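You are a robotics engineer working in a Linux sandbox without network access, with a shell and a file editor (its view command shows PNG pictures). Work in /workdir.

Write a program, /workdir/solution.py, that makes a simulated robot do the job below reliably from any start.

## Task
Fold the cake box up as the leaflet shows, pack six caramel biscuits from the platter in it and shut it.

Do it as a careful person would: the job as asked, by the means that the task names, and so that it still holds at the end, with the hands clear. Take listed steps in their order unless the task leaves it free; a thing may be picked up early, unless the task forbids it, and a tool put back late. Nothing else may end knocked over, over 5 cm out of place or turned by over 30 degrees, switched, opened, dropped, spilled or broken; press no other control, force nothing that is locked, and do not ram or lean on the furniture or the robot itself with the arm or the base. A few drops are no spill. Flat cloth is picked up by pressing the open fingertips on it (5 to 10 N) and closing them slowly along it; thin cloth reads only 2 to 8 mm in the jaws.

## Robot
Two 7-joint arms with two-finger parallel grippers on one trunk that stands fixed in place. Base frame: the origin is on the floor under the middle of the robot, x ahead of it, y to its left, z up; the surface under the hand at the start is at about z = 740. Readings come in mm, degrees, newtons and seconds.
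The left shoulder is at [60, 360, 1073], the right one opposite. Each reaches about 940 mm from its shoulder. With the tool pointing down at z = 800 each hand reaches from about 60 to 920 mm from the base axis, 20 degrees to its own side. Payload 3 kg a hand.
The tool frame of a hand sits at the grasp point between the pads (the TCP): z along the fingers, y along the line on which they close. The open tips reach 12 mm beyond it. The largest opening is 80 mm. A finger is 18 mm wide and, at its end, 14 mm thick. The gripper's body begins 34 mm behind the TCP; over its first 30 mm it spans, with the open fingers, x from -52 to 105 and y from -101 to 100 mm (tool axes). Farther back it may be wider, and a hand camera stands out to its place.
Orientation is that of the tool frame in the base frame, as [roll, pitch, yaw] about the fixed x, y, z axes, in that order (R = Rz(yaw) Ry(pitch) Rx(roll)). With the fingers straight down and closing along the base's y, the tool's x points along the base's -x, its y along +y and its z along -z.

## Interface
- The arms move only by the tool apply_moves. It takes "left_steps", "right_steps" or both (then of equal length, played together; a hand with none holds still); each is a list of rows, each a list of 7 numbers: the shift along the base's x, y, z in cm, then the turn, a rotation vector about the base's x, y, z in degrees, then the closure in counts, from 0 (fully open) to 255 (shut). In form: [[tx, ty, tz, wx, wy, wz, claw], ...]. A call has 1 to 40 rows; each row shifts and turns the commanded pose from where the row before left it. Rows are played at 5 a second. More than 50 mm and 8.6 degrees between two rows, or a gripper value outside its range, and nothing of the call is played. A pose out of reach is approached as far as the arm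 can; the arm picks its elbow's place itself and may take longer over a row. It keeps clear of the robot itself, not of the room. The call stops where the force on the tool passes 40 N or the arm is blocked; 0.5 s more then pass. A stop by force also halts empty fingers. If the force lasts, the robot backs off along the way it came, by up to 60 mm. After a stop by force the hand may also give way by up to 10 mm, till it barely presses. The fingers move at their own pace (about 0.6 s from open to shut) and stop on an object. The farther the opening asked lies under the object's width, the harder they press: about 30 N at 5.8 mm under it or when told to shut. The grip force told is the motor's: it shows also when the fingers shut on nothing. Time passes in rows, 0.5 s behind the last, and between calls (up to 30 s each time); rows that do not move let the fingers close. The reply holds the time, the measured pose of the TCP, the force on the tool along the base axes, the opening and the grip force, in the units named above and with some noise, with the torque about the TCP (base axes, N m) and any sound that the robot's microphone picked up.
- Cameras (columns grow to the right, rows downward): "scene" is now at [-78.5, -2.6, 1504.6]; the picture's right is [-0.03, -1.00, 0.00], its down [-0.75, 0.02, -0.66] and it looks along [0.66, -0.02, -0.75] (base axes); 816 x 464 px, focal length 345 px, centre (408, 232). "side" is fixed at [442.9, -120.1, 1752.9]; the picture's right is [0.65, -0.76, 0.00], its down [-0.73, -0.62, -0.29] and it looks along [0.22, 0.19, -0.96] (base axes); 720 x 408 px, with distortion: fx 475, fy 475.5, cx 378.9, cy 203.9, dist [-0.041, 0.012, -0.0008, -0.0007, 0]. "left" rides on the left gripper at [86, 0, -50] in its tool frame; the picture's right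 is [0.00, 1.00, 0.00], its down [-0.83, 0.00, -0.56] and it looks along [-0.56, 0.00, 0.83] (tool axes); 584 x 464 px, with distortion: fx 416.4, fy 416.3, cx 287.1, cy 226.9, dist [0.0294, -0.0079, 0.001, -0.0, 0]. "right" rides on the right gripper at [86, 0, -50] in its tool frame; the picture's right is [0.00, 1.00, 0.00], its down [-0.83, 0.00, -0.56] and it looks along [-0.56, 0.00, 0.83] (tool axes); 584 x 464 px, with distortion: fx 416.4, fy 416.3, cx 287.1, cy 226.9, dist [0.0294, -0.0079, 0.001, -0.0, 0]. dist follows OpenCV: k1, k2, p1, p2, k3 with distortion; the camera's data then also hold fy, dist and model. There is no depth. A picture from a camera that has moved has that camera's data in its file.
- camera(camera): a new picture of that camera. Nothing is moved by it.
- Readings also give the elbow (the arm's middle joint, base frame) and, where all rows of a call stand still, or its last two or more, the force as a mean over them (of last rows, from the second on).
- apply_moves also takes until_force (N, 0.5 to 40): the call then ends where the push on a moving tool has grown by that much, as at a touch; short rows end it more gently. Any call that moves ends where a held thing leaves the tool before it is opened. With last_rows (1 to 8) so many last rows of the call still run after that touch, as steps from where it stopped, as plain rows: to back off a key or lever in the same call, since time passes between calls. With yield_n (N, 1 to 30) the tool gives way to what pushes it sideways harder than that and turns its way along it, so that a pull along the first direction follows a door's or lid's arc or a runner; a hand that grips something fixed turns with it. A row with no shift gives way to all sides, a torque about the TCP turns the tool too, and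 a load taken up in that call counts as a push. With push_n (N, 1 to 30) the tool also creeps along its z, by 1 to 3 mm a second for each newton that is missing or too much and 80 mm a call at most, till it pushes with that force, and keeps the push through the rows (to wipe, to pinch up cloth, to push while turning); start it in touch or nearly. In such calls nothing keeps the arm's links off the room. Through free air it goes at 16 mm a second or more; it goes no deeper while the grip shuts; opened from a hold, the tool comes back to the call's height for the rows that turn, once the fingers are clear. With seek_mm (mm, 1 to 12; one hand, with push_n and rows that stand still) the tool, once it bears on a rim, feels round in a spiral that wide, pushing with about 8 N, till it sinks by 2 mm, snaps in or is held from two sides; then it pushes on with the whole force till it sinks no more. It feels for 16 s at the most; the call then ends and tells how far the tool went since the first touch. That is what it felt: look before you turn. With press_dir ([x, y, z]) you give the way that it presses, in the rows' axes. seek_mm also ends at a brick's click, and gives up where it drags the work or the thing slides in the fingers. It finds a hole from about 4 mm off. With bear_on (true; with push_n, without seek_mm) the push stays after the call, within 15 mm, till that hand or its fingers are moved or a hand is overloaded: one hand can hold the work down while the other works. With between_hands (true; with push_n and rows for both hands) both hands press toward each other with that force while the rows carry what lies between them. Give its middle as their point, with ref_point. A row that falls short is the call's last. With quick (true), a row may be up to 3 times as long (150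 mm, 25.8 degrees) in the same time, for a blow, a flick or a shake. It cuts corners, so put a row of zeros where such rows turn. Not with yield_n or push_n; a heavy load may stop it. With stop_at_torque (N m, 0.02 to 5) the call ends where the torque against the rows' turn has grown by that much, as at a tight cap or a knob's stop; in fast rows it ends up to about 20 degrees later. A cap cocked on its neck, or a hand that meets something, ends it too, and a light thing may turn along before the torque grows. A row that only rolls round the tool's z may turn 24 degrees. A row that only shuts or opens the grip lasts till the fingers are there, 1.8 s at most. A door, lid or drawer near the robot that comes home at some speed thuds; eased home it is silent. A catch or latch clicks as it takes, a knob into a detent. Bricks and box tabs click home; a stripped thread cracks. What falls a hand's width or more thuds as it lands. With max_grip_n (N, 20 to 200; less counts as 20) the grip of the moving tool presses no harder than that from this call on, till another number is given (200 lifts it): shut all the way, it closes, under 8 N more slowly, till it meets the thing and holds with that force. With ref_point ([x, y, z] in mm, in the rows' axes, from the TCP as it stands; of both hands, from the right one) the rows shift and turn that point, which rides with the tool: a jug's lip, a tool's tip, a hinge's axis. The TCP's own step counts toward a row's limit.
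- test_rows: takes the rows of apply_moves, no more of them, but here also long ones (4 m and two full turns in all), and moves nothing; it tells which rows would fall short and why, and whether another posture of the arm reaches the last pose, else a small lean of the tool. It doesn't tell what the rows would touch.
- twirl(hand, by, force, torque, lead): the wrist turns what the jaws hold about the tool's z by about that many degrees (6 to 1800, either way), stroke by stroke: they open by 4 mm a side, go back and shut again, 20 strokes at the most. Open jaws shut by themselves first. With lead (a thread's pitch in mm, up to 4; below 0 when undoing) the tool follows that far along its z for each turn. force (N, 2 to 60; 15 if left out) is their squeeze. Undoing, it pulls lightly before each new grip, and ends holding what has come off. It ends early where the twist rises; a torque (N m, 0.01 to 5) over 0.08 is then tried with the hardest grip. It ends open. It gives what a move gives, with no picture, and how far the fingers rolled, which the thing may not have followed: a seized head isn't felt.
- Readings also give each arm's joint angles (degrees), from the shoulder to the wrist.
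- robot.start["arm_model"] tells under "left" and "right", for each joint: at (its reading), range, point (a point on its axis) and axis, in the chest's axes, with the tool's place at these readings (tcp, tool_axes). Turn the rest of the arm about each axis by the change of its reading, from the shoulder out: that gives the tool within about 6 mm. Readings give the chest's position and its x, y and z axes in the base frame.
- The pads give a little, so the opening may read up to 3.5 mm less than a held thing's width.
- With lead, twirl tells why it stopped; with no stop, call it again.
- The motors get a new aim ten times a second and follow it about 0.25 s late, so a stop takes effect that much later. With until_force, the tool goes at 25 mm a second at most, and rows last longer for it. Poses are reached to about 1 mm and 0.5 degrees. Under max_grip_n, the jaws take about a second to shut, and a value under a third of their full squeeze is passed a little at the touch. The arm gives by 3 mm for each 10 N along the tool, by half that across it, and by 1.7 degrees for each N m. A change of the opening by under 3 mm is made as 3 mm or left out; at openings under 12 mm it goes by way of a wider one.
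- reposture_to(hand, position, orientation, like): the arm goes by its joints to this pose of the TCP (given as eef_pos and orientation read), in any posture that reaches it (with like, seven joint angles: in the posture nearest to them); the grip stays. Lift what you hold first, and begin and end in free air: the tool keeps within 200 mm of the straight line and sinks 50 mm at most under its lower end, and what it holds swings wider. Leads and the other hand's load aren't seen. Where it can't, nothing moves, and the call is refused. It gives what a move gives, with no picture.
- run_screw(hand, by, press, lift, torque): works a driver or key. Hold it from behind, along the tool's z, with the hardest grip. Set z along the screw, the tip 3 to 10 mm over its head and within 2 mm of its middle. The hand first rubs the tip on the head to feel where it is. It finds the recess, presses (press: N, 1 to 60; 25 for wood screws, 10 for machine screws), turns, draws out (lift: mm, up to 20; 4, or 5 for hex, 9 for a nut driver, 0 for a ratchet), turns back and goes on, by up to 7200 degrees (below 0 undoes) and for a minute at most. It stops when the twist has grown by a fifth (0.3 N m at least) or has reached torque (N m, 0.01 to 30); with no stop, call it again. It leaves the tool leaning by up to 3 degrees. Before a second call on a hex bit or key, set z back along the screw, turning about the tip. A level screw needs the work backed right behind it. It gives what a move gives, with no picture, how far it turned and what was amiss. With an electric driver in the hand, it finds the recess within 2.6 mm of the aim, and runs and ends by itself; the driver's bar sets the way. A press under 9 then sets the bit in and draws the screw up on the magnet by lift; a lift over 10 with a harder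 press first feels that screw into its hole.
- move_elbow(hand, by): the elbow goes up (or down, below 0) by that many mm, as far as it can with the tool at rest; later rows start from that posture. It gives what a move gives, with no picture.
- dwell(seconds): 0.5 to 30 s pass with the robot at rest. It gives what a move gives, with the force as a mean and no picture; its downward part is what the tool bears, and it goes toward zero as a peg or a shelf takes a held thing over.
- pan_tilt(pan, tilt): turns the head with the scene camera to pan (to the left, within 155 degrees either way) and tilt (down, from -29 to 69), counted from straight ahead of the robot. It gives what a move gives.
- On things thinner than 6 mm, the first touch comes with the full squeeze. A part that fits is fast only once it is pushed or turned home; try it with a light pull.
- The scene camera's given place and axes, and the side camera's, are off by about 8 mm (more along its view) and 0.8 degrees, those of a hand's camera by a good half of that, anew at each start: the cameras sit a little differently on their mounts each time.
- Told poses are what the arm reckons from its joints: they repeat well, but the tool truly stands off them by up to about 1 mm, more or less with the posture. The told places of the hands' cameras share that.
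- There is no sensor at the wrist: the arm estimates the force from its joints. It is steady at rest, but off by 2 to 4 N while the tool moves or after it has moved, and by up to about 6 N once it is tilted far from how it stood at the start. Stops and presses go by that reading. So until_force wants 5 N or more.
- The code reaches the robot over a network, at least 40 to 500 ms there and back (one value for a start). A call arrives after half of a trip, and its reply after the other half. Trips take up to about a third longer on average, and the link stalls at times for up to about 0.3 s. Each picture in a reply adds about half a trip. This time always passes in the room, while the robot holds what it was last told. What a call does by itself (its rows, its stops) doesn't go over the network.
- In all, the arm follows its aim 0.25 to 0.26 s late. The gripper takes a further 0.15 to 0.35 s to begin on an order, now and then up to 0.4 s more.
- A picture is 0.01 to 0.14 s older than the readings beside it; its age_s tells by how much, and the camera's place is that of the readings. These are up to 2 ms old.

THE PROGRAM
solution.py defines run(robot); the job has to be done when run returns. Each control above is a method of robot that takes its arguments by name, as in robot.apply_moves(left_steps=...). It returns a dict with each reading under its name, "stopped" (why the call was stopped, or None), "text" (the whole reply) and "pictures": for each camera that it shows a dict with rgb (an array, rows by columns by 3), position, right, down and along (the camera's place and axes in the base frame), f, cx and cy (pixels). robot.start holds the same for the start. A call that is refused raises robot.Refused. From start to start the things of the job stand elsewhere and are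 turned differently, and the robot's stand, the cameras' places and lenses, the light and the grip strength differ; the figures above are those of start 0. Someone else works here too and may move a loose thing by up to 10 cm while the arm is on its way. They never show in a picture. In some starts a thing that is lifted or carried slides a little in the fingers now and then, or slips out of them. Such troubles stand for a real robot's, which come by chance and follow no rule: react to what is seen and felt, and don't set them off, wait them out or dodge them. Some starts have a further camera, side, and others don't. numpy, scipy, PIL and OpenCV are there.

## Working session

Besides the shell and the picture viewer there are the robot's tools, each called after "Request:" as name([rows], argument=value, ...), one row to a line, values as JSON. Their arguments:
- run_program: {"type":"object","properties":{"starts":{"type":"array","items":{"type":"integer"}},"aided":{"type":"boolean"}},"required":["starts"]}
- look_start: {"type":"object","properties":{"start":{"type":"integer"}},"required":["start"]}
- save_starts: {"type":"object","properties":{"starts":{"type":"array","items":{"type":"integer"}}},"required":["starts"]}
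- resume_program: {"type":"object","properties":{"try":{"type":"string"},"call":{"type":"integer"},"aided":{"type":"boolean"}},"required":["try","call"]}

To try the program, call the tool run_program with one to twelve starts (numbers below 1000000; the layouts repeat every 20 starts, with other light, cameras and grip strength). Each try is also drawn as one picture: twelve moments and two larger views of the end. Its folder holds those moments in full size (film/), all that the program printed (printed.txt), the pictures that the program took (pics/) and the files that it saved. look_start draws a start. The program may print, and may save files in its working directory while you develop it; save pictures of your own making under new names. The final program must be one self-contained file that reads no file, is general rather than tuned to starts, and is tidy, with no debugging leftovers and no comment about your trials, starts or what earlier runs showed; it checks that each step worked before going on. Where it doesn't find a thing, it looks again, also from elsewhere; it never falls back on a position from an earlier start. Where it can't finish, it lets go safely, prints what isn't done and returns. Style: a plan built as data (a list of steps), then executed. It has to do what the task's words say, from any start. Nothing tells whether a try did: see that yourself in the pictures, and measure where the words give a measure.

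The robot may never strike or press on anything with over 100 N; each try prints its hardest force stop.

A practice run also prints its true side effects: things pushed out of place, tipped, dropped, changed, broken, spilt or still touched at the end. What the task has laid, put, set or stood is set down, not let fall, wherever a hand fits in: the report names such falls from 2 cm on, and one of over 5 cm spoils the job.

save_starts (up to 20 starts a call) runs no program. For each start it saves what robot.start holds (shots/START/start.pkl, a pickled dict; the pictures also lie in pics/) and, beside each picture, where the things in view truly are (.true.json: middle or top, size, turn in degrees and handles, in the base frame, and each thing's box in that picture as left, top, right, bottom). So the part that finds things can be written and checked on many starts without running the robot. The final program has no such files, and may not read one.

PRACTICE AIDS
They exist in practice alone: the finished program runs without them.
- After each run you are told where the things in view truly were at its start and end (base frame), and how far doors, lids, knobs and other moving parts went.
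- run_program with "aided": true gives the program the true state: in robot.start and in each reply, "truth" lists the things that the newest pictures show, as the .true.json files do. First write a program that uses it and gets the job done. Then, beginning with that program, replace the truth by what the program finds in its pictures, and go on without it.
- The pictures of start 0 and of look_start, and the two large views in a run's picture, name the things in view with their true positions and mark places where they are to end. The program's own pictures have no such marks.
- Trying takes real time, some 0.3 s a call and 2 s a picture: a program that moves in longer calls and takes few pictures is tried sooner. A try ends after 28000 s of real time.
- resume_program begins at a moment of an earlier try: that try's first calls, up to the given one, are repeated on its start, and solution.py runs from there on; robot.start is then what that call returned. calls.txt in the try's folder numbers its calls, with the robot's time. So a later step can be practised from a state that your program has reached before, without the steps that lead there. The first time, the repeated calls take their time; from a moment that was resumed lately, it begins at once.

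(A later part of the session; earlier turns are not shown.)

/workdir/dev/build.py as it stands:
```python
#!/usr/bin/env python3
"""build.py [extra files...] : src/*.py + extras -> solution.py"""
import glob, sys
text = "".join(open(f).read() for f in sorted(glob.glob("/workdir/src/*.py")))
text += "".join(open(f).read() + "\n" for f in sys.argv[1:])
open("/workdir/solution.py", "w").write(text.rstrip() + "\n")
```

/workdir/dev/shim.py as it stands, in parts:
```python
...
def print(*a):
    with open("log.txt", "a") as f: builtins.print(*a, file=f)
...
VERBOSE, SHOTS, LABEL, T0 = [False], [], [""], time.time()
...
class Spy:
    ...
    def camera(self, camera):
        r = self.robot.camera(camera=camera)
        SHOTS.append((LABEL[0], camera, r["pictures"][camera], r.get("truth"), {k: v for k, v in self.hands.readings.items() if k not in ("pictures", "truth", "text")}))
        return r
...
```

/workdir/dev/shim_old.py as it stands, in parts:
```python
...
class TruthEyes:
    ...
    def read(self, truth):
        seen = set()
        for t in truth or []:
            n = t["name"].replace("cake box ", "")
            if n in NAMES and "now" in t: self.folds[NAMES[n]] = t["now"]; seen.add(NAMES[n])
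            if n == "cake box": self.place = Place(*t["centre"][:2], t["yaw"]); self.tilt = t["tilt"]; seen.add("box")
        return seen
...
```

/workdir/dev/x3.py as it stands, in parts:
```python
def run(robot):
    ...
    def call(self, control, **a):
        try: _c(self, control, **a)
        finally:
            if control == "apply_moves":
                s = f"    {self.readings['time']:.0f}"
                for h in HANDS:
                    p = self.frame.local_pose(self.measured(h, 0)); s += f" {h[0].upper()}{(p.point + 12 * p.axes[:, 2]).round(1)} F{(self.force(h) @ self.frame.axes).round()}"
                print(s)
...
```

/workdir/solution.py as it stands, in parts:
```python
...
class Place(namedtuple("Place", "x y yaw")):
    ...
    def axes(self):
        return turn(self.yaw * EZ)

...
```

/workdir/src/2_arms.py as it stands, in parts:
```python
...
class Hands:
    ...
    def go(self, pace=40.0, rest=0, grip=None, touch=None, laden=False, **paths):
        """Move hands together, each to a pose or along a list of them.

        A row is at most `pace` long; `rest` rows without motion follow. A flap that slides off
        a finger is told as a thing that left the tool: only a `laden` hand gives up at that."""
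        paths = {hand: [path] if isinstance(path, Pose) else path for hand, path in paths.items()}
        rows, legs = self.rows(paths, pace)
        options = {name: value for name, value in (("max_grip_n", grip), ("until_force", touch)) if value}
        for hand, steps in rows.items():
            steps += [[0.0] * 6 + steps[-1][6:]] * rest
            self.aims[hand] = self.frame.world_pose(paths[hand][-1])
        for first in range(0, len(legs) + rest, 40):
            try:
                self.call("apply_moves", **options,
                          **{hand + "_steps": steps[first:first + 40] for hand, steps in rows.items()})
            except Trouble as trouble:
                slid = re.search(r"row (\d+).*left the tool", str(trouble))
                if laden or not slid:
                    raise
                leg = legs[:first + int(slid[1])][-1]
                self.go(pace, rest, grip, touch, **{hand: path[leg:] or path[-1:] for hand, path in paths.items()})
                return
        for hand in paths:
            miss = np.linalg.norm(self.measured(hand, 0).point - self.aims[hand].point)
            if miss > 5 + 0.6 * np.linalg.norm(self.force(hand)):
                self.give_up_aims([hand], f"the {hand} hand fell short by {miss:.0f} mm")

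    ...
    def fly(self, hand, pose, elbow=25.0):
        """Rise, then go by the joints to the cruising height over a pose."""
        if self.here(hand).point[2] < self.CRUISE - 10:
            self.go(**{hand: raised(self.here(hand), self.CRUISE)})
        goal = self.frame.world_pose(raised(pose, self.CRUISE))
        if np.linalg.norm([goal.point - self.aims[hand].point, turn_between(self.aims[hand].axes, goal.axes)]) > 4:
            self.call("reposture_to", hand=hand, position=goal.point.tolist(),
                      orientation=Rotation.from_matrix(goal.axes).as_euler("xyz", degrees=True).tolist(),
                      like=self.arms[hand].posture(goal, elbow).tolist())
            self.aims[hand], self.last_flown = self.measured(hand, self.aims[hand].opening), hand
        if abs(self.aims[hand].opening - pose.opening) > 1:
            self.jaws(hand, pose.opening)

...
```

```bash
cd /workdir; cat dev/shim.py; ls runs/097_start310 runs/097_start310/film; awk '{printf "%s:%s:%s  ", $1,$2,$4} NR%8==0{print ""}' runs/097_start310/calls.txt | sed 's/apply_moves/mv/g; s/reposture_to/rep/g' | sed -n 30,60p; cat dev/X; cat dev/x5.py
```

```text
# ---------------- dev shim: logging only
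import builtins, pickle, time, traceback
def print(*a):
    with open("log.txt", "a") as f: builtins.print(*a, file=f)
np.set_printoptions(precision=1, suppress=True, linewidth=200)
NAMES = {"left side": "near side", "right side": "far side", "left front ear": "near front ear", "right front ear": "far front ear",
         "left back ear": "near back ear", "right back ear": "far back ear", "front wall": "front wall", "wall top": "wall top", "inner wall": "inner wall",
         "back wall": "back wall", "lid": "lid", "lid flap": "tuck flap", "left lid wing": "near wing", "right lid wing": "far wing"}
ABBR = {n: "".join(w[0] for w in n.split()) for n in NAMES.values()}; ABBR["front wall"] = "FW"
_call = Hands.call
VERBOSE, SHOTS, LABEL, T0 = [False], [], [""], time.time()
def _logged(self, control, **arguments):
    try: _call(self, control, **arguments)
    finally:
        r = self.readings
        extra = [l[:110] for l in r["text"].split("\n") if l.strip() and not l.startswith(("stops so far", "time", "left_", "right_", "chest", "head", "left joints", "right joints"))]
        F = max(np.linalg.norm(self.force(h)) for h in HANDS)
        if extra or VERBOSE[0] or F > 33:
            s = f"   [{r['time']:.0f}] {control[:5]}"
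            for h in HANDS:
                if h + "_steps" in arguments or arguments.get("hand") == h:
                    p = self.frame.local_pose(self.measured(h, 0))
                    s += f" {h[0].upper()}{(p.point + 12 * p.axes[:, 2]).round(0)} F{(self.force(h) @ self.frame.axes).round()} w{self.width(h):.1f}"
            print(s, extra or "")
Hands.call = _logged
class Spy:
    def __init__(self, robot): self.robot, self.hands = robot, None
    def __getattr__(self, name): return getattr(self.robot, name)
    def camera(self, camera):
        r = self.robot.camera(camera=camera)
        SHOTS.append((LABEL[0], camera, r["pictures"][camera], r.get("truth"), {k: v for k, v in self.hands.readings.items() if k not in ("pictures", "truth", "text")}))
        return r
def told(n):
    place, folds = None, {}
    for rec in SHOTS[-n:]:
        for t in rec[3] or []:
            name = t["name"].replace("cake box ", "")
            if name in NAMES and "now" in t: folds[NAMES[name]] = t["now"]
            if name == "cake box": place = vec(*t["centre"][:2], t["yaw"])
    return place, folds
SHARE = [0]
_fit = fit_box
def fit_box(*a, **k):
    out = _fit(*a, **k); SHARE[0] = out[1]; return out
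def tell(eyes, tag, n):
    place, folds = told(n); box = eyes.box
    print(f" {tag} [{eyes.hands.readings['time']:.0f}] #{len(SHOTS) - n}", vec(*box.place), "" if place is None else f"err{(vec(*box.place) - place).round(0) + 0}", f"{SHARE[0]:.2f}",
          " ".join(f"{ABBR[k]}{box.folds[k]:.0f}" + (f"/{folds[k]:.0f}" if k in folds and abs(folds[k] - box.folds[k]) > 2 else "") for k in Box.CREASES if abs(box.folds[k]) > 1.5 or abs(folds.get(k, 0)) > 2),
          eyes.packed[:, :2].round().astype(int).tolist() if len(eyes.packed) else "", f"strays {eyes.strays[:, :2].round()}" if len(eyes.strays) else "")
_survey, _calibrate, _carry_out, _init, _run = Eyes.survey, Eyes.calibrate, Job.carry_out, Eyes.__init__, run
def survey(self, *a, **k):
    try: _survey(self, *a, **k)
    finally: tell(self, "survey", 2)
def calibrate(self):
    _calibrate(self); tell(self, "calibrate", 5); print("   table", vec(*self.table), {k: v.round(2).tolist() for k, v in self.mounts.items()})
def carry_out(self, step):
    LABEL[0] = step.label; print("==", step.label, f"(real {time.time() - T0:.0f} s)"); _carry_out(self, step)
def init(self, robot, hands):
    spy = Spy(robot); spy.hands = hands; _init(self, spy, hands)
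Eyes.survey, Eyes.calibrate, Job.carry_out, Eyes.__init__ = survey, calibrate, carry_out, init
_below, _next = Eyes.biscuit_below, Eyes.next_biscuit
def true_biscuits(place): return [(place.local(vec(*t["centre"])), min(t["tilt"], 180 - t["tilt"])) for t in SHOTS[-1][3] or [] if "biscuit" in t["name"]]
def below(self, guess):
    t0 = time.process_time(); b, others = _below(self, guess); T = true_biscuits(self.box.place); s = ""
    if T: c, t = min(T, key=lambda e: np.linalg.norm(e[0] - b.middle)); s = f"err{b.middle - c} true tilt {t}"
    print(f" survey below #{len(SHOTS) - 1} spin {bearing(self.hands.here('right').axes[:, 0] * -1):.0f}", b.middle, b.tilt[:2].round(), len(others), s, f"{time.process_time() - t0:.1f}s"); return b, others
def nxt(self):
    t0 = time.process_time(); b = _next(self); print(" survey next", b.middle, f"{time.process_time() - t0:.1f}s"); return b
Eyes.biscuit_below, Eyes.next_biscuit = below, nxt
def save():
    for rec in SHOTS: rec[2]["rgb"] = np.asarray(rec[2]["rgb"], np.uint8)
    pickle.dump(SHOTS, open("shots.pkl", "wb"))
def run(robot):
    try: _run(robot)
    except Exception: print(traceback.format_exc())
    finally: save()
_grip = best_grip
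def best_grip(*a):
    s = _grip(*a); print(" survey grip", s); return s
runs/097_start310:
calls.txt
film
film.png
pics
printed.txt
solution.py

runs/097_start310/film:
00_0s.png
01_51s.png
02_101s.png
03_203s.png
04_316s.png
05_504s.png
06_700s.png
07_865s.png
08_1071s.png
09_1316s.png
10_1499s.png
11_1727s.png
233:454.6:mv  234:455.7:mv  235:458.4:rep  236:460.5:mv  237:461.6:mv  238:464.1:rep  239:466.3:mv  240:466.5:camera  
241:466.8:camera  242:470.3:rep  243:472.2:mv  244:472.6:camera  245:474.4:mv  246:476.3:mv  247:477.2:mv  248:480.3:mv  
249:481.2:mv  250:483.2:mv  251:484.5:mv  252:485.8:mv  253:488.2:rep  254:490.4:mv  255:491.6:rep  256:491.8:camera  
257:492.1:camera  258:495.7:rep  259:495.9:camera  260:497.7:mv  261:499.4:mv  262:502.1:rep  263:504.0:mv  264:509.8:mv  
265:518.5:dwell  266:521.1:mv  267:522.2:mv  268:525.2:rep  269:530.9:mv  270:539.7:dwell  271:542.2:mv  272:543.5:mv  
273:544.8:rep  274:546.7:mv  275:548.4:mv  276:551.6:rep  277:551.8:camera  278:552.2:camera  279:556.0:rep  280:557.7:mv  
281:558.0:camera  282:559.7:mv  283:561.4:mv  284:562.5:mv  285:565.4:rep  286:567.4:mv  287:573.1:mv  288:581.8:dwell  
289:584.3:mv  290:585.4:mv  291:589.1:rep  292:596.4:mv  293:605.2:dwell  294:608.0:mv  295:609.6:mv  296:612.3:rep  
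297:614.2:mv  298:615.7:mv  299:618.5:rep  300:620.5:mv  301:620.7:camera  302:621.0:camera  303:623.6:rep  304:625.7:mv  
305:625.9:camera  306:627.7:mv  307:629.6:mv  308:633.3:dwell  309:635.2:mv  310:636.7:mv  311:637.9:mv  312:639.4:rep  
313:641.7:mv  314:641.9:camera  315:642.3:camera  316:645.3:rep  317:647.2:mv  318:647.4:camera  319:649.1:mv  320:651.2:mv  
321:652.2:mv  322:655.3:mv  323:656.2:mv  324:658.6:mv  325:660.0:mv  326:661.1:mv  327:663.8:rep  328:666.0:mv  
329:667.1:rep  330:667.3:camera  331:667.6:camera  332:670.6:rep  333:672.5:mv  334:672.7:camera  335:674.5:mv  336:676.6:mv  
337:677.5:mv  338:680.0:rep  339:682.7:mv  340:684.8:mv  341:686.3:mv  342:690.6:mv  343:693.4:mv  344:695.5:mv  
345:696.8:mv  346:697.9:mv  347:700.5:rep  348:702.8:mv  349:703.9:mv  350:706.4:rep  351:708.7:mv  352:709.0:camera  
353:709.3:camera  354:712.5:rep  355:714.4:mv  356:714.6:camera  357:716.4:mv  358:718.3:mv  359:719.2:mv  360:721.6:rep  
361:723.7:mv  362:725.5:mv  363:728.6:mv  364:732.3:mv  365:735.4:mv  366:736.9:mv  367:738.9:mv  368:741.8:mv  
369:743.7:mv  370:746.5:mv  371:752.4:rep  372:754.7:mv  373:757.5:rep  374:759.9:mv  375:762.7:rep  376:767.5:rep  
377:767.7:camera  378:768.1:camera  379:768.9:camera  380:769.2:camera  381:772.5:rep  382:774.5:mv  383:774.7:camera  384:776.4:mv  
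385:778.3:mv  386:779.2:mv  387:782.4:mv  388:783.3:mv  389:785.3:mv  390:786.6:mv  391:787.7:mv  392:790.5:rep  
393:792.9:mv  394:794.4:rep  395:794.6:camera  396:794.9:camera  397:801.8:rep  398:803.7:mv  399:804.0:camera  400:807.6:rep  
401:810.0:mv  402:814.3:rep  403:818.6:rep  404:821.3:rep  405:821.5:camera  406:821.8:camera  407:827.9:rep  408:829.9:mv  
409:830.0:camera  410:833.7:rep  411:835.6:mv  412:839.9:rep  413:844.2:rep  414:846.9:rep  415:847.1:camera  416:847.4:camera  
417:852.6:rep  418:854.5:mv  419:854.8:camera  420:856.3:mv  421:858.4:mv  422:860.8:rep  423:862.9:mv  424:864.6:mv  
425:866.3:mv  426:871.2:mv  427:875.0:dwell  428:882.3:mv  429:884.6:mv  430:886.1:mv  431:887.2:mv  432:897.9:dwell  
433:899.9:mv  434:901.9:mv  435:903.2:mv  436:904.3:mv  437:906.5:rep  438:908.8:mv  439:909.7:mv  440:911.6:rep  
441:913.9:mv  442:914.1:camera  443:914.5:camera  444:917.7:rep  445:919.6:mv  446:919.8:camera  447:921.6:mv  448:923.5:mv  
449:924.6:mv  450:927.7:mv  451:928.6:mv  452:930.7:mv  453:932.1:mv  454:933.2:mv  455:936.8:rep  456:938.9:mv  
457:939.1:camera  458:939.4:camera  459:942.3:rep  460:944.6:mv  461:947.0:rep  462:949.1:mv  463:949.3:camera  464:949.6:camera  
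465:951.5:mv  466:953.4:mv  467:954.5:mv  468:955.9:mv  469:957.2:mv  470:964.3:mv  471:967.8:mv  472:969.1:mv  
473:970.3:mv  474:972.6:rep  475:975.0:mv  476:976.1:mv  477:978.7:rep  478:980.8:mv  479:981.0:camera  480:981.4:camera  
#!/bin/bash
# X start "ERR" : build the front wall experiment
cd /workdir; sed -i "s/^ERR = .*/ERR = ($2)/" dev/x5.py; python3 dev/build.py dev/shim.py dev/x0_$1.py dev/x6.py dev/x5.py; python3 -m py_compile solution.py
def run(robot):
  try:
    job = restore(robot); hands, eyes = job.hands, job.eyes
    eyes.settle_on(Box(vec(*eyes.box.place) + ERR, eyes.box.folds))
    step = [s for s in PLAN if s.label == "lock the front wall"][0]
    inner, go = Hands.call, Hands.go
    def call(self, control, **arguments):
        try: inner(self, control, **arguments)
        finally:
            p = self.here("right").point
            if (control == "dwell" or "right_steps" in arguments) and p[2] < 75 and p[1] > -140:
                r = self.readings; q = self.frame.local_pose(self.measured("right", 0))
                tag = f"{(q.point + 12 * q.axes[:, 2])[1:]} F{(self.force('right') @ self.frame.axes).round()} w{self.width('right'):.1f} g{self.grip('right'):.0f}"
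                state(job, tag, ("scene",)) if LOOK else print("    ", tag)
    def go2(self, *a, **k):
        r = k.get("right")
        if BREAK and isinstance(r, Pose) and r.opening == 0 and r.point[2] < 25:
            w = BREAK.pop(0)
            if w < 36: go(self, pace=5, rest=6, right=shift(r, opening=w))
            raise Trouble("TEST")
        go(self, *a, **k)
    Hands.call, Hands.go = call, go2
    job.bring = lambda station, bring=job.bring, n=[0]: (n.append(0), len(n) > 2 and bring(station))
    job.carry_out(step)
  except Exception: print(traceback.format_exc())
  finally: save()
LOOK = False
BREAK = []
ERR = (-1.5, -2.5, -1)
```

```bash
cd /workdir; cat dev/B dev/P dev/LL; cat dev/state.py; grep -h "F\[" runs/087_start2*/log.txt | cut -c1-150 | head -40
```

```text
#!/bin/bash
# brief log: only lines that are not routine
for d in /workdir/runs/${1}_*; do echo "### $d"; awk '/^==/{lab=$0; next} /^ survey|^ calibrate|^   table/{next} /heard: click/ && !/stopped/{next} {if(lab!=""){print lab; lab=""}; print}' $d/log.txt | cut -c1-${2:-230}; done
#!/bin/bash
# pack log
sed -E 's/ FW9[0-9].*fbe[0-9/]+//; s/ err\[[^]]*\] [01]\.[0-9]+//; s/ +/ /g; s/survey (below|next)/\1/' /workdir/runs/${1}*/log.txt | awk '/^ survey/{n=gsub(/\], \[/,"|"); sub(/ \[\[.*\]\] /, " packed " n+1 " ")} {print}' | cut -c1-${2:-200}
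#!/bin/bash
d=$(ls -d /workdir/runs/[0-9]* | tail -1); echo $d; sed -E 's/ +/ /g; s/ cake \[.*//; s/ (ffe|fs|nfe|ns)[0-9.]+//g' $d/log.txt | cut -c1-${1:-170}
#!/usr/bin/env python3
"""state.py run line-pattern : print code that restores a Job from a run's log (last survey before/at the pattern)"""
import sys, re, glob
log = open(glob.glob(f"/workdir/runs/{sys.argv[1]}*/log.txt")[0]).read().split("\n")
table = [l for l in log if l.startswith("   table")][-1]
end = [i for i, l in enumerate(log) if sys.argv[2] in l][0]
line = [l for l in log[:end + 1] if l.startswith((" survey", " calibrate"))][-1]
nums = lambda s: [float(v) for v in s.split()]
print(f'''def restore(robot):
    job = Job(robot); eyes = job.eyes
    eyes.table = Place(*{nums(re.search(r"\[(.*?)\]", table).group(1))})
    eyes.mounts.update({{k: vec(*v) for k, v in {table[table.index("{"):]}.items()}})
    folds = dict.fromkeys(Box.NAMES, 0.0); back = {{v: k for k, v in ABBR.items()}}
    folds.update({{back[a]: float(b) for a, b in {re.findall(r" ([A-Za-z]+)(-?\d+)", line)}}})
    eyes.settle_on(Box({nums(re.search(r"#\d+ \[(.*?)\]", line).group(1))}, folds))
    eyes.packed = np.pad(np.reshape({(re.search(r"(\[\[.*\]\])", line) or [0, "[]"])[1]}, (-1, 2)).astype(float), ((0, 0), (0, 1)), constant_values=13)
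    eyes.filled = eyes.packed.copy()
    eyes.blues = dict.fromkeys(CAMERAS, eyes.shot("scene").blue)
    return job
''')
   [625] apply R[-10. -92.   6.] F[-0.  5. 19.] w13.2 ['heard: click, click']
   [610] apply R[ -9. -93.   6.] F[-3.  3. 15.] w13.3 ['heard: click, click']
   [766] apply R[ -9. -93.   6.] F[-1.  3. 17.] w12.9 ['heard: click, click']
   [603] apply R[-10. -92.   6.] F[-4.  4. 12.] w12.9 ['heard: click, click']
   [808] apply R[ -9. -92.   6.] F[-2.  5. 17.] w13.2 ['heard: click, click']
   [1258] apply R[ -53. -259.   49.] F[0. 1. 0.] w42.4 ['stopped in row 5 (right hand): the held thing left the tool; the commanded pose is now the me
   [668] apply R[ -9. -93.   6.] F[-0.  3. 19.] w13.2 ['heard: click, click']
   [699] apply R[ -9. -93.   6.] F[-3.  2. 16.] w13.0 ['heard: click, click']
   [676] apply R[-10. -93.   6.] F[-3.  3. 17.] w13.4 ['heard: click, click']
```

```bash
cd /workdir; python3 - <<'E'
p='dev/shim.py'; s=open(p).read()
s=s.replace('''        if extra or VERBOSE[0] or F > 33:
            s = f"   [{r['time']:.0f}] {control[:5]}"''','''        COUNT[0] += 1
        if True:
            s = ("   " if extra or VERBOSE[0] or F > 33 else " v ") + f"c{COUNT[0]} [{r['time']:.0f}] {control[:5]}"''')
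s=s.replace('''VERBOSE, SHOTS, LABEL, T0 = [False], [], [""], time.time()''','''VERBOSE, SHOTS, LABEL, T0, COUNT = [False], [], [""], time.time(), [0]''')
s=s.replace('''        r = self.robot.camera(camera=camera)
''','''        r = self.robot.camera(camera=camera); COUNT[0] += 1
''')
s=s.replace('''s += f" {h[0].upper()}{(p.point + 12 * p.axes[:, 2]).round(0)} F''','''s += f" {h[0].upper()}{(p.point + 12 * p.axes[:, 2]).round(1)} F''')
s=s.replace('''print(f" {tag} [{eyes.hands.readings['time']:.0f}] #{len(SHOTS) - n}"''','''print(f" {tag} c{COUNT[0]} [{eyes.hands.readings['time']:.0f}] #{len(SHOTS) - n}"''')
open(p,'w').write(s)
E
sed -i 's/\/^ survey|^ calibrate|^   table\//\/^ survey|^ calibrate|^   table|^ v \//' dev/B; cat dev/B
sed -i 's#/workdir/runs/${1}\*/log.txt | awk#/workdir/runs/${1}*/log.txt | grep -v "^ v " | awk#' dev/P
sed -i 's#\$d/log.txt | cut#$d/log.txt | grep -v "^ v " | cut#' dev/LL
python3 dev/build.py dev/shim.py; python3 -m py_compile solution.py
```

```text
#!/bin/bash
# brief log: only lines that are not routine
for d in /workdir/runs/${1}_*; do echo "### $d"; awk '/^==/{lab=$0; next} /^ survey|^ calibrate|^   table|^ v /{next} /heard: click/ && !/stopped/{next} {if(lab!=""){print lab; lab=""}; print}' $d/log.txt | cut -c1-${2:-230}; done
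```

Request:
run_program(starts=[306,308,309,310,311,318], aided=true)

```text
start 306: the program ran to its end; ended at 1269 s after 679 calls; force stops 0; side effects: none; picture: runs/098_start306/film.png
truly, at the start (base frame, mm): cake box middle [574.0, 10.0, 741.0], turned -28.0 degrees; caramel biscuit middle [700.0, -247.0, 758.0], turned -150.0 degrees; cake box inside top [574.0, 11.0, 743.0], turned -28.0 degrees; caramel biscuit middle [777.0, -324.0, 758.0], turned 90.0 degrees; caramel biscuit middle [622.0, -247.0, 758.0], turned -70.0 degrees; caramel biscuit middle [621.0, -323.0, 758.0], turned -110.0 degrees; caramel biscuit middle [778.0, -248.0, 758.0], turned 130.0 degrees; caramel biscuit middle [699.0, -323.0, 758.0], turned 170.0 degrees; cake box back wall middle [630.0, 115.0, 741.0], turned to -0.0 degrees (shut 90.0, open 0.0); cake box right back ear middle [730.0, 61.0, 741.0], turned to 0.0 degrees (shut 90.0, open 0.0); cake box lid middle [684.0, 215.0, 741.0], turned to 0.0 degrees (shut 90.0, open 0.0); cake box right lid wing middle [777.0, 169.0, 741.0], turned to 0.0 degrees (shut 90.0, open 0.0); cake box right side middle [674.0, -44.0, 741.0], turned to 0.0 degrees (shut 90.0, open 0.0); cake box left back ear middle [529.0, 168.0, 741.0], turned to 0.0 degrees (shut 90.0, open 0.0); cake box left lid wing middle [593.0, 268.0, 741.0], turned to 0.0 degrees (shut 90.0, open 0.0); cake box left side middle [473.0, 64.0, 741.0], turned to 0.0 degrees (shut 90.0, open 0.0)
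truly, at the end (base frame, mm): cake box middle [536.0, 183.0, 741.0], turned 15.0 degrees; caramel biscuit middle [554.0, 247.0, 753.0], turned 12.0 degrees; cake box inside top [535.0, 184.0, 743.0], turned 15.0 degrees; caramel biscuit middle [487.0, 229.0, 753.0], turned -60.0 degrees; caramel biscuit middle [565.0, 198.0, 753.0], turned -148.0 degrees; caramel biscuit middle [499.0, 179.0, 753.0], turned -21.0 degrees; caramel biscuit middle [582.0, 145.0, 753.0], turned -101.0 degrees; caramel biscuit middle [515.0, 130.0, 753.0], turned 180.0 degrees; cake box wall top middle [560.0, 94.0, 791.0], turned to 89.4 degrees (shut 90.0, open 0.0); cake box left front ear middle [501.0, 79.0, 766.0], turned to 89.6 degrees (shut 90.0, open 0.0); cake box front wall middle [560.0, 91.0, 766.0], turned to 89.4 degrees (shut 90.0, open 0.0); cake box lid flap middle [557.0, 102.0, 769.0], turned to 86.7 degrees (shut 90.0, open 0.0); cake box inner wall middle [559.0, 98.0, 766.0], turned to 89.8 degrees (shut 90.0, open 0.0); cake box lid middle [534.0, 190.0, 790.0], turned to 92.9 degrees (shut 90.0, open 0.0); cake box right front ear middle [618.0, 110.0, 766.0], turned to 89.6 degrees (shut 90.0, open 0.0); cake box left lid wing middle [455.0, 165.0, 771.0], turned to 96.4 degrees (shut 90.0, open 0.0)
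truly, parts that move: cake box back wall turns from 90 (shut) to 0 (open) degrees: -0 at the start, -0.6 to 90.5 on the way, 87.5 at the end; cake box right back ear turns from 90 (shut) to 0 (open) degrees: 0 at the start, -8.8 to 148.7 on the way, 89.4 at the end; cake box lid turns from 90 (shut) to 0 (open) degrees: 0 at the start, -2.7 to 93 on the way, 92.9 at the end; cake box right lid wing turns from 90 (shut) to 0 (open) degrees: 0 at the start, 0 to 163.5 on the way, 95.7 at the end; cake box right side turns from 90 (shut) to 0 (open) degrees: 0 at the start, 0 to 138.8 on the way, 89.8 at the end; cake box left back ear turns from 90 (shut) to 0 (open) degrees: 0 at the start, -9.6 to 147.4 on the way, 89.4 at the end; cake box left lid wing turns from 90 (shut) to 0 (open) degrees: 0 at the start, 0 to 164.8 on the way, 96.4 at the end; cake box left side turns from 90 (shut) to 0 (open) degrees: 0 at the start, 0 to 139.2 on the way, 90.3 at the end

start 308: the program ran to its end; ended at 1253 s after 662 calls; force stops 0; side effects: none; picture: runs/098_start308/film.png
truly, at the start (base frame, mm): cake box middle [544.0, 237.0, 741.0], turned -3.0 degrees; caramel biscuit middle [475.0, -65.0, 758.0], turned -110.0 degrees; cake box inside top [544.0, 239.0, 743.0], turned -3.0 degrees; caramel biscuit middle [619.0, -161.0, 758.0], turned 10.0 degrees; caramel biscuit middle [580.0, -94.0, 758.0], turned -70.0 degrees; caramel biscuit middle [541.0, -26.0, 758.0], turned -150.0 degrees; caramel biscuit middle [514.0, -132.0, 758.0], turned -30.0 degrees; caramel biscuit middle [553.0, -200.0, 758.0], turned 50.0 degrees; cake box front wall middle [538.0, 118.0, 741.0], turned to -0.0 degrees (shut 90.0, open 0.0); cake box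 left side middle [430.0, 242.0, 741.0], turned to 0.0 degrees (shut 90.0, open 0.0); cake box wall top middle [537.0, 90.0, 741.0], turned to -0.0 degrees (shut 90.0, open 0.0); cake box left front ear middle [425.0, 122.0, 741.0], turned to -0.0 degrees (shut 90.0, open 0.0); cake box right side middle [658.0, 232.0, 741.0], turned to 0.0 degrees (shut 90.0, open 0.0); cake box inner wall middle [536.0, 62.0, 741.0], turned to 0.0 degrees (shut 90.0, open 0.0); cake box right front ear middle [652.0, 111.0, 741.0], turned to -0.0 degrees (shut 90.0, open 0.0); cake box back wall middle [549.0, 356.0, 741.0], turned to -0.0 degrees (shut 90.0, open 0.0)
truly, at the end (base frame, mm): cake box middle [536.0, 181.0, 741.0], turned 14.0 degrees; caramel biscuit middle [555.0, 244.0, 753.0], turned -62.0 degrees; caramel biscuit middle [490.0, 227.0, 753.0], turned -24.0 degrees; caramel biscuit middle [568.0, 194.0, 753.0], turned 20.0 degrees; caramel biscuit middle [502.0, 178.0, 753.0], turned 60.0 degrees; caramel biscuit middle [581.0, 145.0, 753.0], turned 100.0 degrees; caramel biscuit middle [516.0, 129.0, 753.0], turned 139.0 degrees; cake box wall top middle [559.0, 92.0, 791.0], turned to 88.5 degrees (shut 90.0, open 0.0); cake box left front ear middle [500.0, 77.0, 766.0], turned to 89.6 degrees (shut 90.0, open 0.0); cake box front wall middle [560.0, 89.0, 766.0], turned to 89.4 degrees (shut 90.0, open 0.0); cake box lid flap middle [557.0, 100.0, 769.0], turned to 86.7 degrees (shut 90.0, open 0.0); cake box inner wall middle [558.0, 96.0, 767.0], turned to 90.6 degrees (shut 90.0, open 0.0); cake box right front ear middle [617.0, 107.0, 766.0], turned to 89.6 degrees (shut 90.0, open 0.0); cake box lid middle [535.0, 187.0, 790.0], turned to 93.0 degrees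 (shut 90.0, open 0.0); cake box left lid wing middle [455.0, 164.0, 771.0], turned to 95.8 degrees (shut 90.0, open 0.0); cake box left side middle [450.0, 159.0, 766.0], turned to 90.1 degrees (shut 90.0, open 0.0)
truly, parts that move: cake box front wall turns from 90 (shut) to 0 (open) degrees: -0 at the start, -0.2 to 90.6 on the way, 89.4 at the end; cake box left side turns from 90 (shut) to 0 (open) degrees: 0 at the start, 0 to 139.2 on the way, 90.1 at the end; cake box wall top turns from 90 (shut) to 0 (open) degrees: -0 at the start, -0.2 to 97.6 on the way, 88.5 at the end; cake box left front ear turns from 90 (shut) to 0 (open) degrees: -0 at the start, -9.6 to 152.2 on the way, 89.6 at the end; cake box right side turns from 90 (shut) to 0 (open) degrees: 0 at the start, 0 to 139.7 on the way, 89.6 at the end; cake box inner wall turns from 90 (shut) to 0 (open) degrees: 0 at the start, 0 to 109.5 on the way, 90.6 at the end; cake box right front ear turns from 90 (shut) to 0 (open) degrees: -0 at the start, -0.9 to 148.6 on the way, 89.6 at the end; cake box back wall turns from 90 (shut) to 0 (open) degrees: -0 at the start, -0 to 90.5 on the way, 87.5 at the end

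start 309: the program ran to its end; ended at 1326 s after 676 calls; force stops 0; side effects: caramel cake broken; picture: runs/098_start309/film.png
truly, at the start (base frame, mm): cake box middle [569.0, 201.0, 741.0], turned 7.0 degrees; caramel biscuit middle [669.0, -121.0, 758.0], turned 108.0 degrees; cake box inside top [569.0, 203.0, 743.0], turned 7.0 degrees; caramel biscuit middle [516.0, -40.0, 758.0], turned -92.0 degrees; caramel biscuit middle [672.0, -45.0, 758.0], turned 68.0 degrees; caramel biscuit middle [591.0, -118.0, 758.0], turned 28.0 degrees; caramel biscuit middle [594.0, -43.0, 758.0], turned -12.0 degrees; caramel biscuit middle [513.0, -116.0, 758.0], turned -52.0 degrees; cake box right side middle [683.0, 215.0, 741.0], turned to 0.0 degrees (shut 90.0, open 0.0); cake box front wall middle [584.0, 83.0, 741.0], turned to -0.0 degrees (shut 90.0, open 0.0); cake box back wall middle [555.0, 319.0, 741.0], turned to -0.0 degrees (shut 90.0, open 0.0); cake box right front ear middle [697.0, 96.0, 741.0], turned to -0.0 degrees (shut 90.0, open 0.0); cake box wall top middle [588.0, 55.0, 741.0], turned to -0.0 degrees (shut 90.0, open 0.0); cake box left side middle [456.0, 187.0, 741.0], turned to 0.0 degrees (shut 90.0, open 0.0); cake box right back ear middle [668.0, 333.0, 741.0], turned to 0.0 degrees (shut 90.0, open 0.0); cake box inner wall middle [591.0, 28.0, 741.0], turned to 0.0 degrees (shut 90.0, open 0.0)
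truly, at the end (base frame, mm): cake box middle [493.0, 172.0, 741.0], turned 16.0 degrees; caramel biscuit middle [511.0, 233.0, 753.0], turned -1.0 degrees; cake box inside top [493.0, 173.0, 743.0], turned 16.0 degrees; caramel biscuit middle [444.0, 215.0, 753.0], turned 79.0 degrees; caramel biscuit middle [524.0, 185.0, 753.0], turned 158.0 degrees; caramel biscuit middle [459.0, 167.0, 753.0], turned 38.0 degrees; caramel biscuit middle [669.0, -121.0, 758.0], turned 108.0 degrees; caramel biscuit middle [9348.0, -8552.0, -59990.0], turned 28.0 degrees; platter middle [592.0, -81.0, 744.0], turned -92.0 degrees; cake box right lid wing middle [509.0, 422.0, 762.0], turned to 97.8 degrees (shut 90.0, open 0.0); cake box lid flap middle [403.0, 494.0, 758.0], turned to 50.8 degrees (shut 90.0, open 0.0); cake box lid middle [430.0, 396.0, 743.0], turned to -1.3 degrees (shut 90.0, open 0.0); cake box wall top middle [518.0, 84.0, 791.0], turned to 88.7 degrees (shut 90.0, open 0.0); cake box left lid wing middle [350.0, 377.0, 762.0], turned to 96.1 degrees (shut 90.0, open 0.0); cake box front wall middle [519.0, 80.0, 766.0], turned to 89.4 degrees (shut 90.0, open 0.0); cake box inner wall middle [517.0, 87.0, 767.0], turned to 90.4 degrees (shut 90.0, open 0.0)
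truly, parts that move: cake box right side turns from 90 (shut) to 0 (open) degrees: 0 at the start, 0 to 139.5 on the way, 90 at the end; cake box front wall turns from 90 (shut) to 0 (open) degrees: -0 at the start, -0.2 to 91 on the way, 89.4 at the end; cake box back wall turns from 90 (shut) to 0 (open) degrees: -0 at the start, -0 to 16.1 on the way, 1.3 at the end; cake box right front ear turns from 90 (shut) to 0 (open) degrees: -0 at the start, -0.5 to 149.9 on the way, 89.6 at the end; cake box wall top turns from 90 (shut) to 0 (open) degrees: -0 at the start, -0.1 to 97 on the way, 88.7 at the end; cake box left side turns from 90 (shut) to 0 (open) degrees: 0 at the start, 0 to 139.5 on the way, 89.6 at the end; cake box right back ear turns from 90 (shut) to 0 (open) degrees: 0 at the start, -10.3 to 146.8 on the way, 86.6 at the end; cake box inner wall turns from 90 (shut) to 0 (open) degrees: 0 at the start, 0 to 109.4 on the way, 90.4 at the end

start 310: the program ran to its end; ended at 1569 s after 741 calls; force stops 1, the hardest at 40 N; side effects: none; picture: runs/098_start310/film.png
truly, at the start (base frame, mm): cake box middle [550.0, 149.0, 741.0], turned -21.0 degrees; caramel biscuit middle [594.0, -170.0, 758.0], turned -7.0 degrees; cake box inside top [550.0, 151.0, 743.0], turned -21.0 degrees; caramel biscuit middle [676.0, -241.0, 758.0], turned 113.0 degrees; caramel biscuit middle [598.0, -245.0, 758.0], turned 33.0 degrees; caramel biscuit middle [520.0, -250.0, 758.0], turned -47.0 degrees; caramel biscuit middle [672.0, -165.0, 758.0], turned 73.0 degrees; caramel biscuit middle [516.0, -174.0, 758.0], turned -87.0 degrees; cake box right side middle [656.0, 109.0, 741.0], turned to 0.0 degrees (shut 90.0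, open 0.0); platter middle [596.0, -207.0, 744.0], turned -87.0 degrees; cake box front wall middle [507.0, 38.0, 741.0], turned to -0.0 degrees (shut 90.0, open 0.0); cake box right front ear middle [613.0, -4.0, 741.0], turned to -0.0 degrees (shut 90.0, open 0.0); cake box wall top middle [497.0, 12.0, 741.0], turned to -0.0 degrees (shut 90.0, open 0.0); cake box back wall middle [592.0, 261.0, 741.0], turned to -0.0 degrees (shut 90.0, open 0.0); cake box right back ear middle [698.0, 220.0, 741.0], turned to 0.0 degrees (shut 90.0, open 0.0); cake box left side middle [443.0, 190.0, 741.0], turned to 0.0 degrees (shut 90.0, open 0.0)
truly, at the end (base frame, mm): cake box middle [493.0, 175.0, 741.0], turned 16.0 degrees; caramel biscuit middle [511.0, 236.0, 753.0], turned 3.0 degrees; cake box inside top [493.0, 176.0, 743.0], turned 16.0 degrees; caramel biscuit middle [523.0, 190.0, 753.0], turned 130.0 degrees; caramel biscuit middle [446.0, 219.0, 753.0], turned 163.0 degrees; caramel biscuit middle [460.0, 169.0, 753.0], turned 43.0 degrees; caramel biscuit middle [538.0, 142.0, 753.0], turned 124.0 degrees; caramel biscuit middle [473.0, 121.0, 753.0], turned -99.0 degrees; cake box inner wall middle [520.0, 78.0, 793.0], turned to 61.4 degrees (shut 90.0, open 0.0); cake box left front ear middle [457.0, 69.0, 769.0], turned to 88.6 degrees (shut 90.0, open 0.0); cake box wall top middle [527.0, 54.0, 783.0], turned to 52.1 degrees (shut 90.0, open 0.0); cake box left side middle [404.0, 150.0, 766.0], turned to 83.3 degrees (shut 90.0, open 0.0); cake box front wall middle [523.0, 68.0, 761.0], turned to 50.9 degrees (shut 90.0, open 0.0); cake box right front ear middle [579.0, 103.0, 769.0], turned to 89.0 degrees (shut 90.0, open 0.0); cake box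 right side middle [582.0, 199.0, 766.0], turned to 82.8 degrees (shut 90.0, open 0.0); cake box left back ear middle [406.0, 246.0, 769.0], turned to 87.4 degrees (shut 90.0, open 0.0)
truly, parts that move: cake box right side turns from 90 (shut) to 0 (open) degrees: 0 at the start, 0 to 138 on the way, 82.8 at the end; cake box front wall turns from 90 (shut) to 0 (open) degrees: -0 at the start, -0 to 90.8 on the way, 50.9 at the end; cake box right front ear turns from 90 (shut) to 0 (open) degrees: -0 at the start, -7.3 to 149.9 on the way, 89 at the end; cake box wall top turns from 90 (shut) to 0 (open) degrees: -0 at the start, -0.2 to 97.6 on the way, 52.1 at the end; cake box back wall turns from 90 (shut) to 0 (open) degrees: -0 at the start, -0.4 to 13.9 on the way, 3.2 at the end; cake box right back ear turns from 90 (shut) to 0 (open) degrees: 0 at the start, -7.2 to 145.1 on the way, 85.6 at the end; cake box left side turns from 90 (shut) to 0 (open) degrees: 0 at the start, 0 to 139.2 on the way, 83.3 at the end; cake box inner wall turns from 90 (shut) to 0 (open) degrees: 0 at the start, 0 to 109 on the way, 61.4 at the end

start 311: the program ran to its end; ended at 1224 s after 660 calls; force stops 0; side effects: none; picture: runs/098_start311/film.png
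truly, at the start (base frame, mm): cake box middle [553.0, 200.0, 741.0], turned 15.0 degrees; caramel biscuit middle [522.0, -133.0, 758.0], turned -88.0 degrees; cake box inside top [553.0, 202.0, 743.0], turned 15.0 degrees; caramel biscuit middle [559.0, -64.0, 758.0], turned -168.0 degrees; caramel biscuit middle [626.0, -100.0, 758.0], turned 152.0 degrees; caramel biscuit middle [552.0, -237.0, 758.0], turned -48.0 degrees; caramel biscuit middle [589.0, -169.0, 758.0], turned -128.0 degrees; caramel biscuit middle [485.0, -202.0, 758.0], turned -8.0 degrees; cake box right side middle [664.0, 230.0, 741.0], turned to 0.0 degrees (shut 90.0, open 0.0); cake box right back ear middle [633.0, 344.0, 741.0], turned to 0.0 degrees (shut 90.0, open 0.0); cake box right front ear middle [694.0, 113.0, 741.0], turned to -0.0 degrees (shut 90.0, open 0.0); cake box back wall middle [523.0, 316.0, 741.0], turned to -0.0 degrees (shut 90.0, open 0.0); cake box front wall middle [584.0, 85.0, 741.0], turned to -0.0 degrees (shut 90.0, open 0.0); cake box wall top middle [591.0, 58.0, 741.0], turned to -0.0 degrees (shut 90.0, open 0.0); cake box leaflet middle [935.0, 183.0, 873.0], turned -110.0 degrees; cake box inner wall middle [598.0, 32.0, 741.0], turned to 0.0 degrees (shut 90.0, open 0.0)
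truly, at the end (base frame, mm): cake box middle [537.0, 182.0, 741.0], turned 16.0 degrees; caramel biscuit middle [552.0, 245.0, 753.0], turned -77.0 degrees; cake box inside top [536.0, 184.0, 743.0], turned 16.0 degrees; caramel biscuit middle [486.0, 226.0, 753.0], turned -117.0 degrees; caramel biscuit middle [567.0, 198.0, 753.0], turned 3.0 degrees; caramel biscuit middle [502.0, 178.0, 753.0], turned -40.0 degrees; caramel biscuit middle [584.0, 149.0, 753.0], turned 83.0 degrees; caramel biscuit middle [516.0, 131.0, 753.0], turned 43.0 degrees; cake box wall top middle [562.0, 95.0, 791.0], turned to 88.6 degrees (shut 90.0, open 0.0); cake box left front ear middle [505.0, 78.0, 766.0], turned to 89.6 degrees (shut 90.0, open 0.0); cake box lid flap middle [560.0, 102.0, 771.0], turned to 87.1 degrees (shut 90.0, open 0.0); cake box front wall middle [563.0, 91.0, 766.0], turned to 89.4 degrees (shut 90.0, open 0.0); cake box inner wall middle [561.0, 98.0, 767.0], turned to 90.6 degrees (shut 90.0, open 0.0); cake box lid middle [535.0, 189.0, 791.0], turned to 92.5 degrees (shut 90.0, open 0.0); cake box right front ear middle [620.0, 112.0, 766.0], turned to 89.6 degrees (shut 90.0, open 0.0); cake box left lid wing middle [456.0, 162.0, 771.0], turned to 95.9 degrees (shut 90.0, open 0.0)
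truly, parts that move: cake box right side turns from 90 (shut) to 0 (open) degrees: 0 at the start, 0 to 137.7 on the way, 89.8 at the end; cake box right back ear turns from 90 (shut) to 0 (open) degrees: 0 at the start, -6.5 to 146.6 on the way, 89.4 at the end; cake box right front ear turns from 90 (shut) to 0 (open) degrees: -0 at the start, -6.6 to 150 on the way, 89.6 at the end; cake box back wall turns from 90 (shut) to 0 (open) degrees: -0 at the start, -0 to 90.5 on the way, 87.4 at the end; cake box front wall turns from 90 (shut) to 0 (open) degrees: -0 at the start, -0.6 to 90.8 on the way, 89.4 at the end; cake box wall top turns from 90 (shut) to 0 (open) degrees: -0 at the start, -0.2 to 98 on the way, 88.6 at the end; cake box inner wall turns from 90 (shut) to 0 (open) degrees: 0 at the start, 0 to 108.4 on the way, 90.6 at the end; cake box lid flap turns from 90 (shut) to 0 (open) degrees: 0 at the start, 0 to 109.8 on the way, 87.1 at the end

start 318: the program ran to its end; ended at 1491 s after 669 calls; force stops 0; side effects: none; picture: runs/098_start318/film.png
truly, at the start (base frame, mm): cake box middle [553.0, 56.0, 741.0], turned 8.0 degrees; caramel biscuit middle [710.0, -262.0, 758.0], turned -167.0 degrees; cake box inside top [553.0, 57.0, 743.0], turned 8.0 degrees; caramel biscuit middle [635.0, -239.0, 758.0], turned -87.0 degrees; caramel biscuit middle [763.0, -357.0, 758.0], turned 73.0 degrees; caramel biscuit middle [613.0, -312.0, 758.0], turned -127.0 degrees; caramel biscuit middle [785.0, -284.0, 758.0], turned 113.0 degrees; caramel biscuit middle [688.0, -334.0, 758.0], turned 153.0 degrees; cake box left side middle [440.0, 39.0, 741.0], turned to 0.0 degrees (shut 90.0, open 0.0); cake box left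 back ear middle [423.0, 156.0, 741.0], turned to 0.0 degrees (shut 90.0, open 0.0); cake box left front ear middle [458.0, -80.0, 741.0], turned to -0.0 degrees (shut 90.0, open 0.0); cake box back wall middle [535.0, 174.0, 741.0], turned to -0.0 degrees (shut 90.0, open 0.0); cake box front wall middle [571.0, -62.0, 741.0], turned to -0.0 degrees (shut 90.0, open 0.0); cake box wall top middle [575.0, -90.0, 741.0], turned to -0.0 degrees (shut 90.0, open 0.0); cake box right side middle [666.0, 73.0, 741.0], turned to 0.0 degrees (shut 90.0, open 0.0); cake box inner wall middle [579.0, -117.0, 741.0], turned to 0.0 degrees (shut 90.0, open 0.0)
truly, at the end (base frame, mm): cake box middle [537.0, 184.0, 741.0], turned 15.0 degrees; caramel biscuit middle [554.0, 245.0, 753.0], turned 4.0 degrees; cake box inside top [537.0, 185.0, 743.0], turned 15.0 degrees; caramel biscuit middle [488.0, 227.0, 753.0], turned -76.0 degrees; caramel biscuit middle [568.0, 196.0, 753.0], turned -36.0 degrees; caramel biscuit middle [502.0, 177.0, 753.0], turned -155.0 degrees; caramel biscuit middle [584.0, 147.0, 753.0], turned -116.0 degrees; caramel biscuit middle [517.0, 130.0, 753.0], turned 164.0 degrees; cake box wall top middle [561.0, 95.0, 791.0], turned to 88.7 degrees (shut 90.0, open 0.0); cake box left front ear middle [503.0, 80.0, 766.0], turned to 89.6 degrees (shut 90.0, open 0.0); cake box lid flap middle [559.0, 103.0, 771.0], turned to 87.2 degrees (shut 90.0, open 0.0); cake box front wall middle [562.0, 92.0, 766.0], turned to 89.4 degrees (shut 90.0, open 0.0); cake box inner wall middle [560.0, 99.0, 767.0], turned to 90.5 degrees (shut 90.0, open 0.0); cake box lid middle [535.0, 191.0, 791.0], turned to 92.4 degrees (shut 90.0, open 0.0); cake box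 right front ear middle [620.0, 112.0, 766.0], turned to 89.6 degrees (shut 90.0, open 0.0); cake box left lid wing middle [456.0, 165.0, 772.0], turned to 94.5 degrees (shut 90.0, open 0.0)
truly, parts that move: cake box left side turns from 90 (shut) to 0 (open) degrees: 0 at the start, 0 to 139.8 on the way, 90 at the end; cake box left back ear turns from 90 (shut) to 0 (open) degrees: 0 at the start, -10.9 to 149.9 on the way, 89.4 at the end; cake box left front ear turns from 90 (shut) to 0 (open) degrees: -0 at the start, -10.9 to 148.7 on the way, 89.6 at the end; cake box back wall turns from 90 (shut) to 0 (open) degrees: -0 at the start, -0.5 to 90.5 on the way, 87.4 at the end; cake box front wall turns from 90 (shut) to 0 (open) degrees: -0 at the start, -0 to 90.5 on the way, 89.4 at the end; cake box wall top turns from 90 (shut) to 0 (open) degrees: -0 at the start, -0.2 to 97.8 on the way, 88.7 at the end; cake box right side turns from 90 (shut) to 0 (open) degrees: 0 at the start, 0 to 137.9 on the way, 89.6 at the end; cake box inner wall turns from 90 (shut) to 0 (open) degrees: 0 at the start, 0 to 108.2 on the way, 90.5 at the end
```

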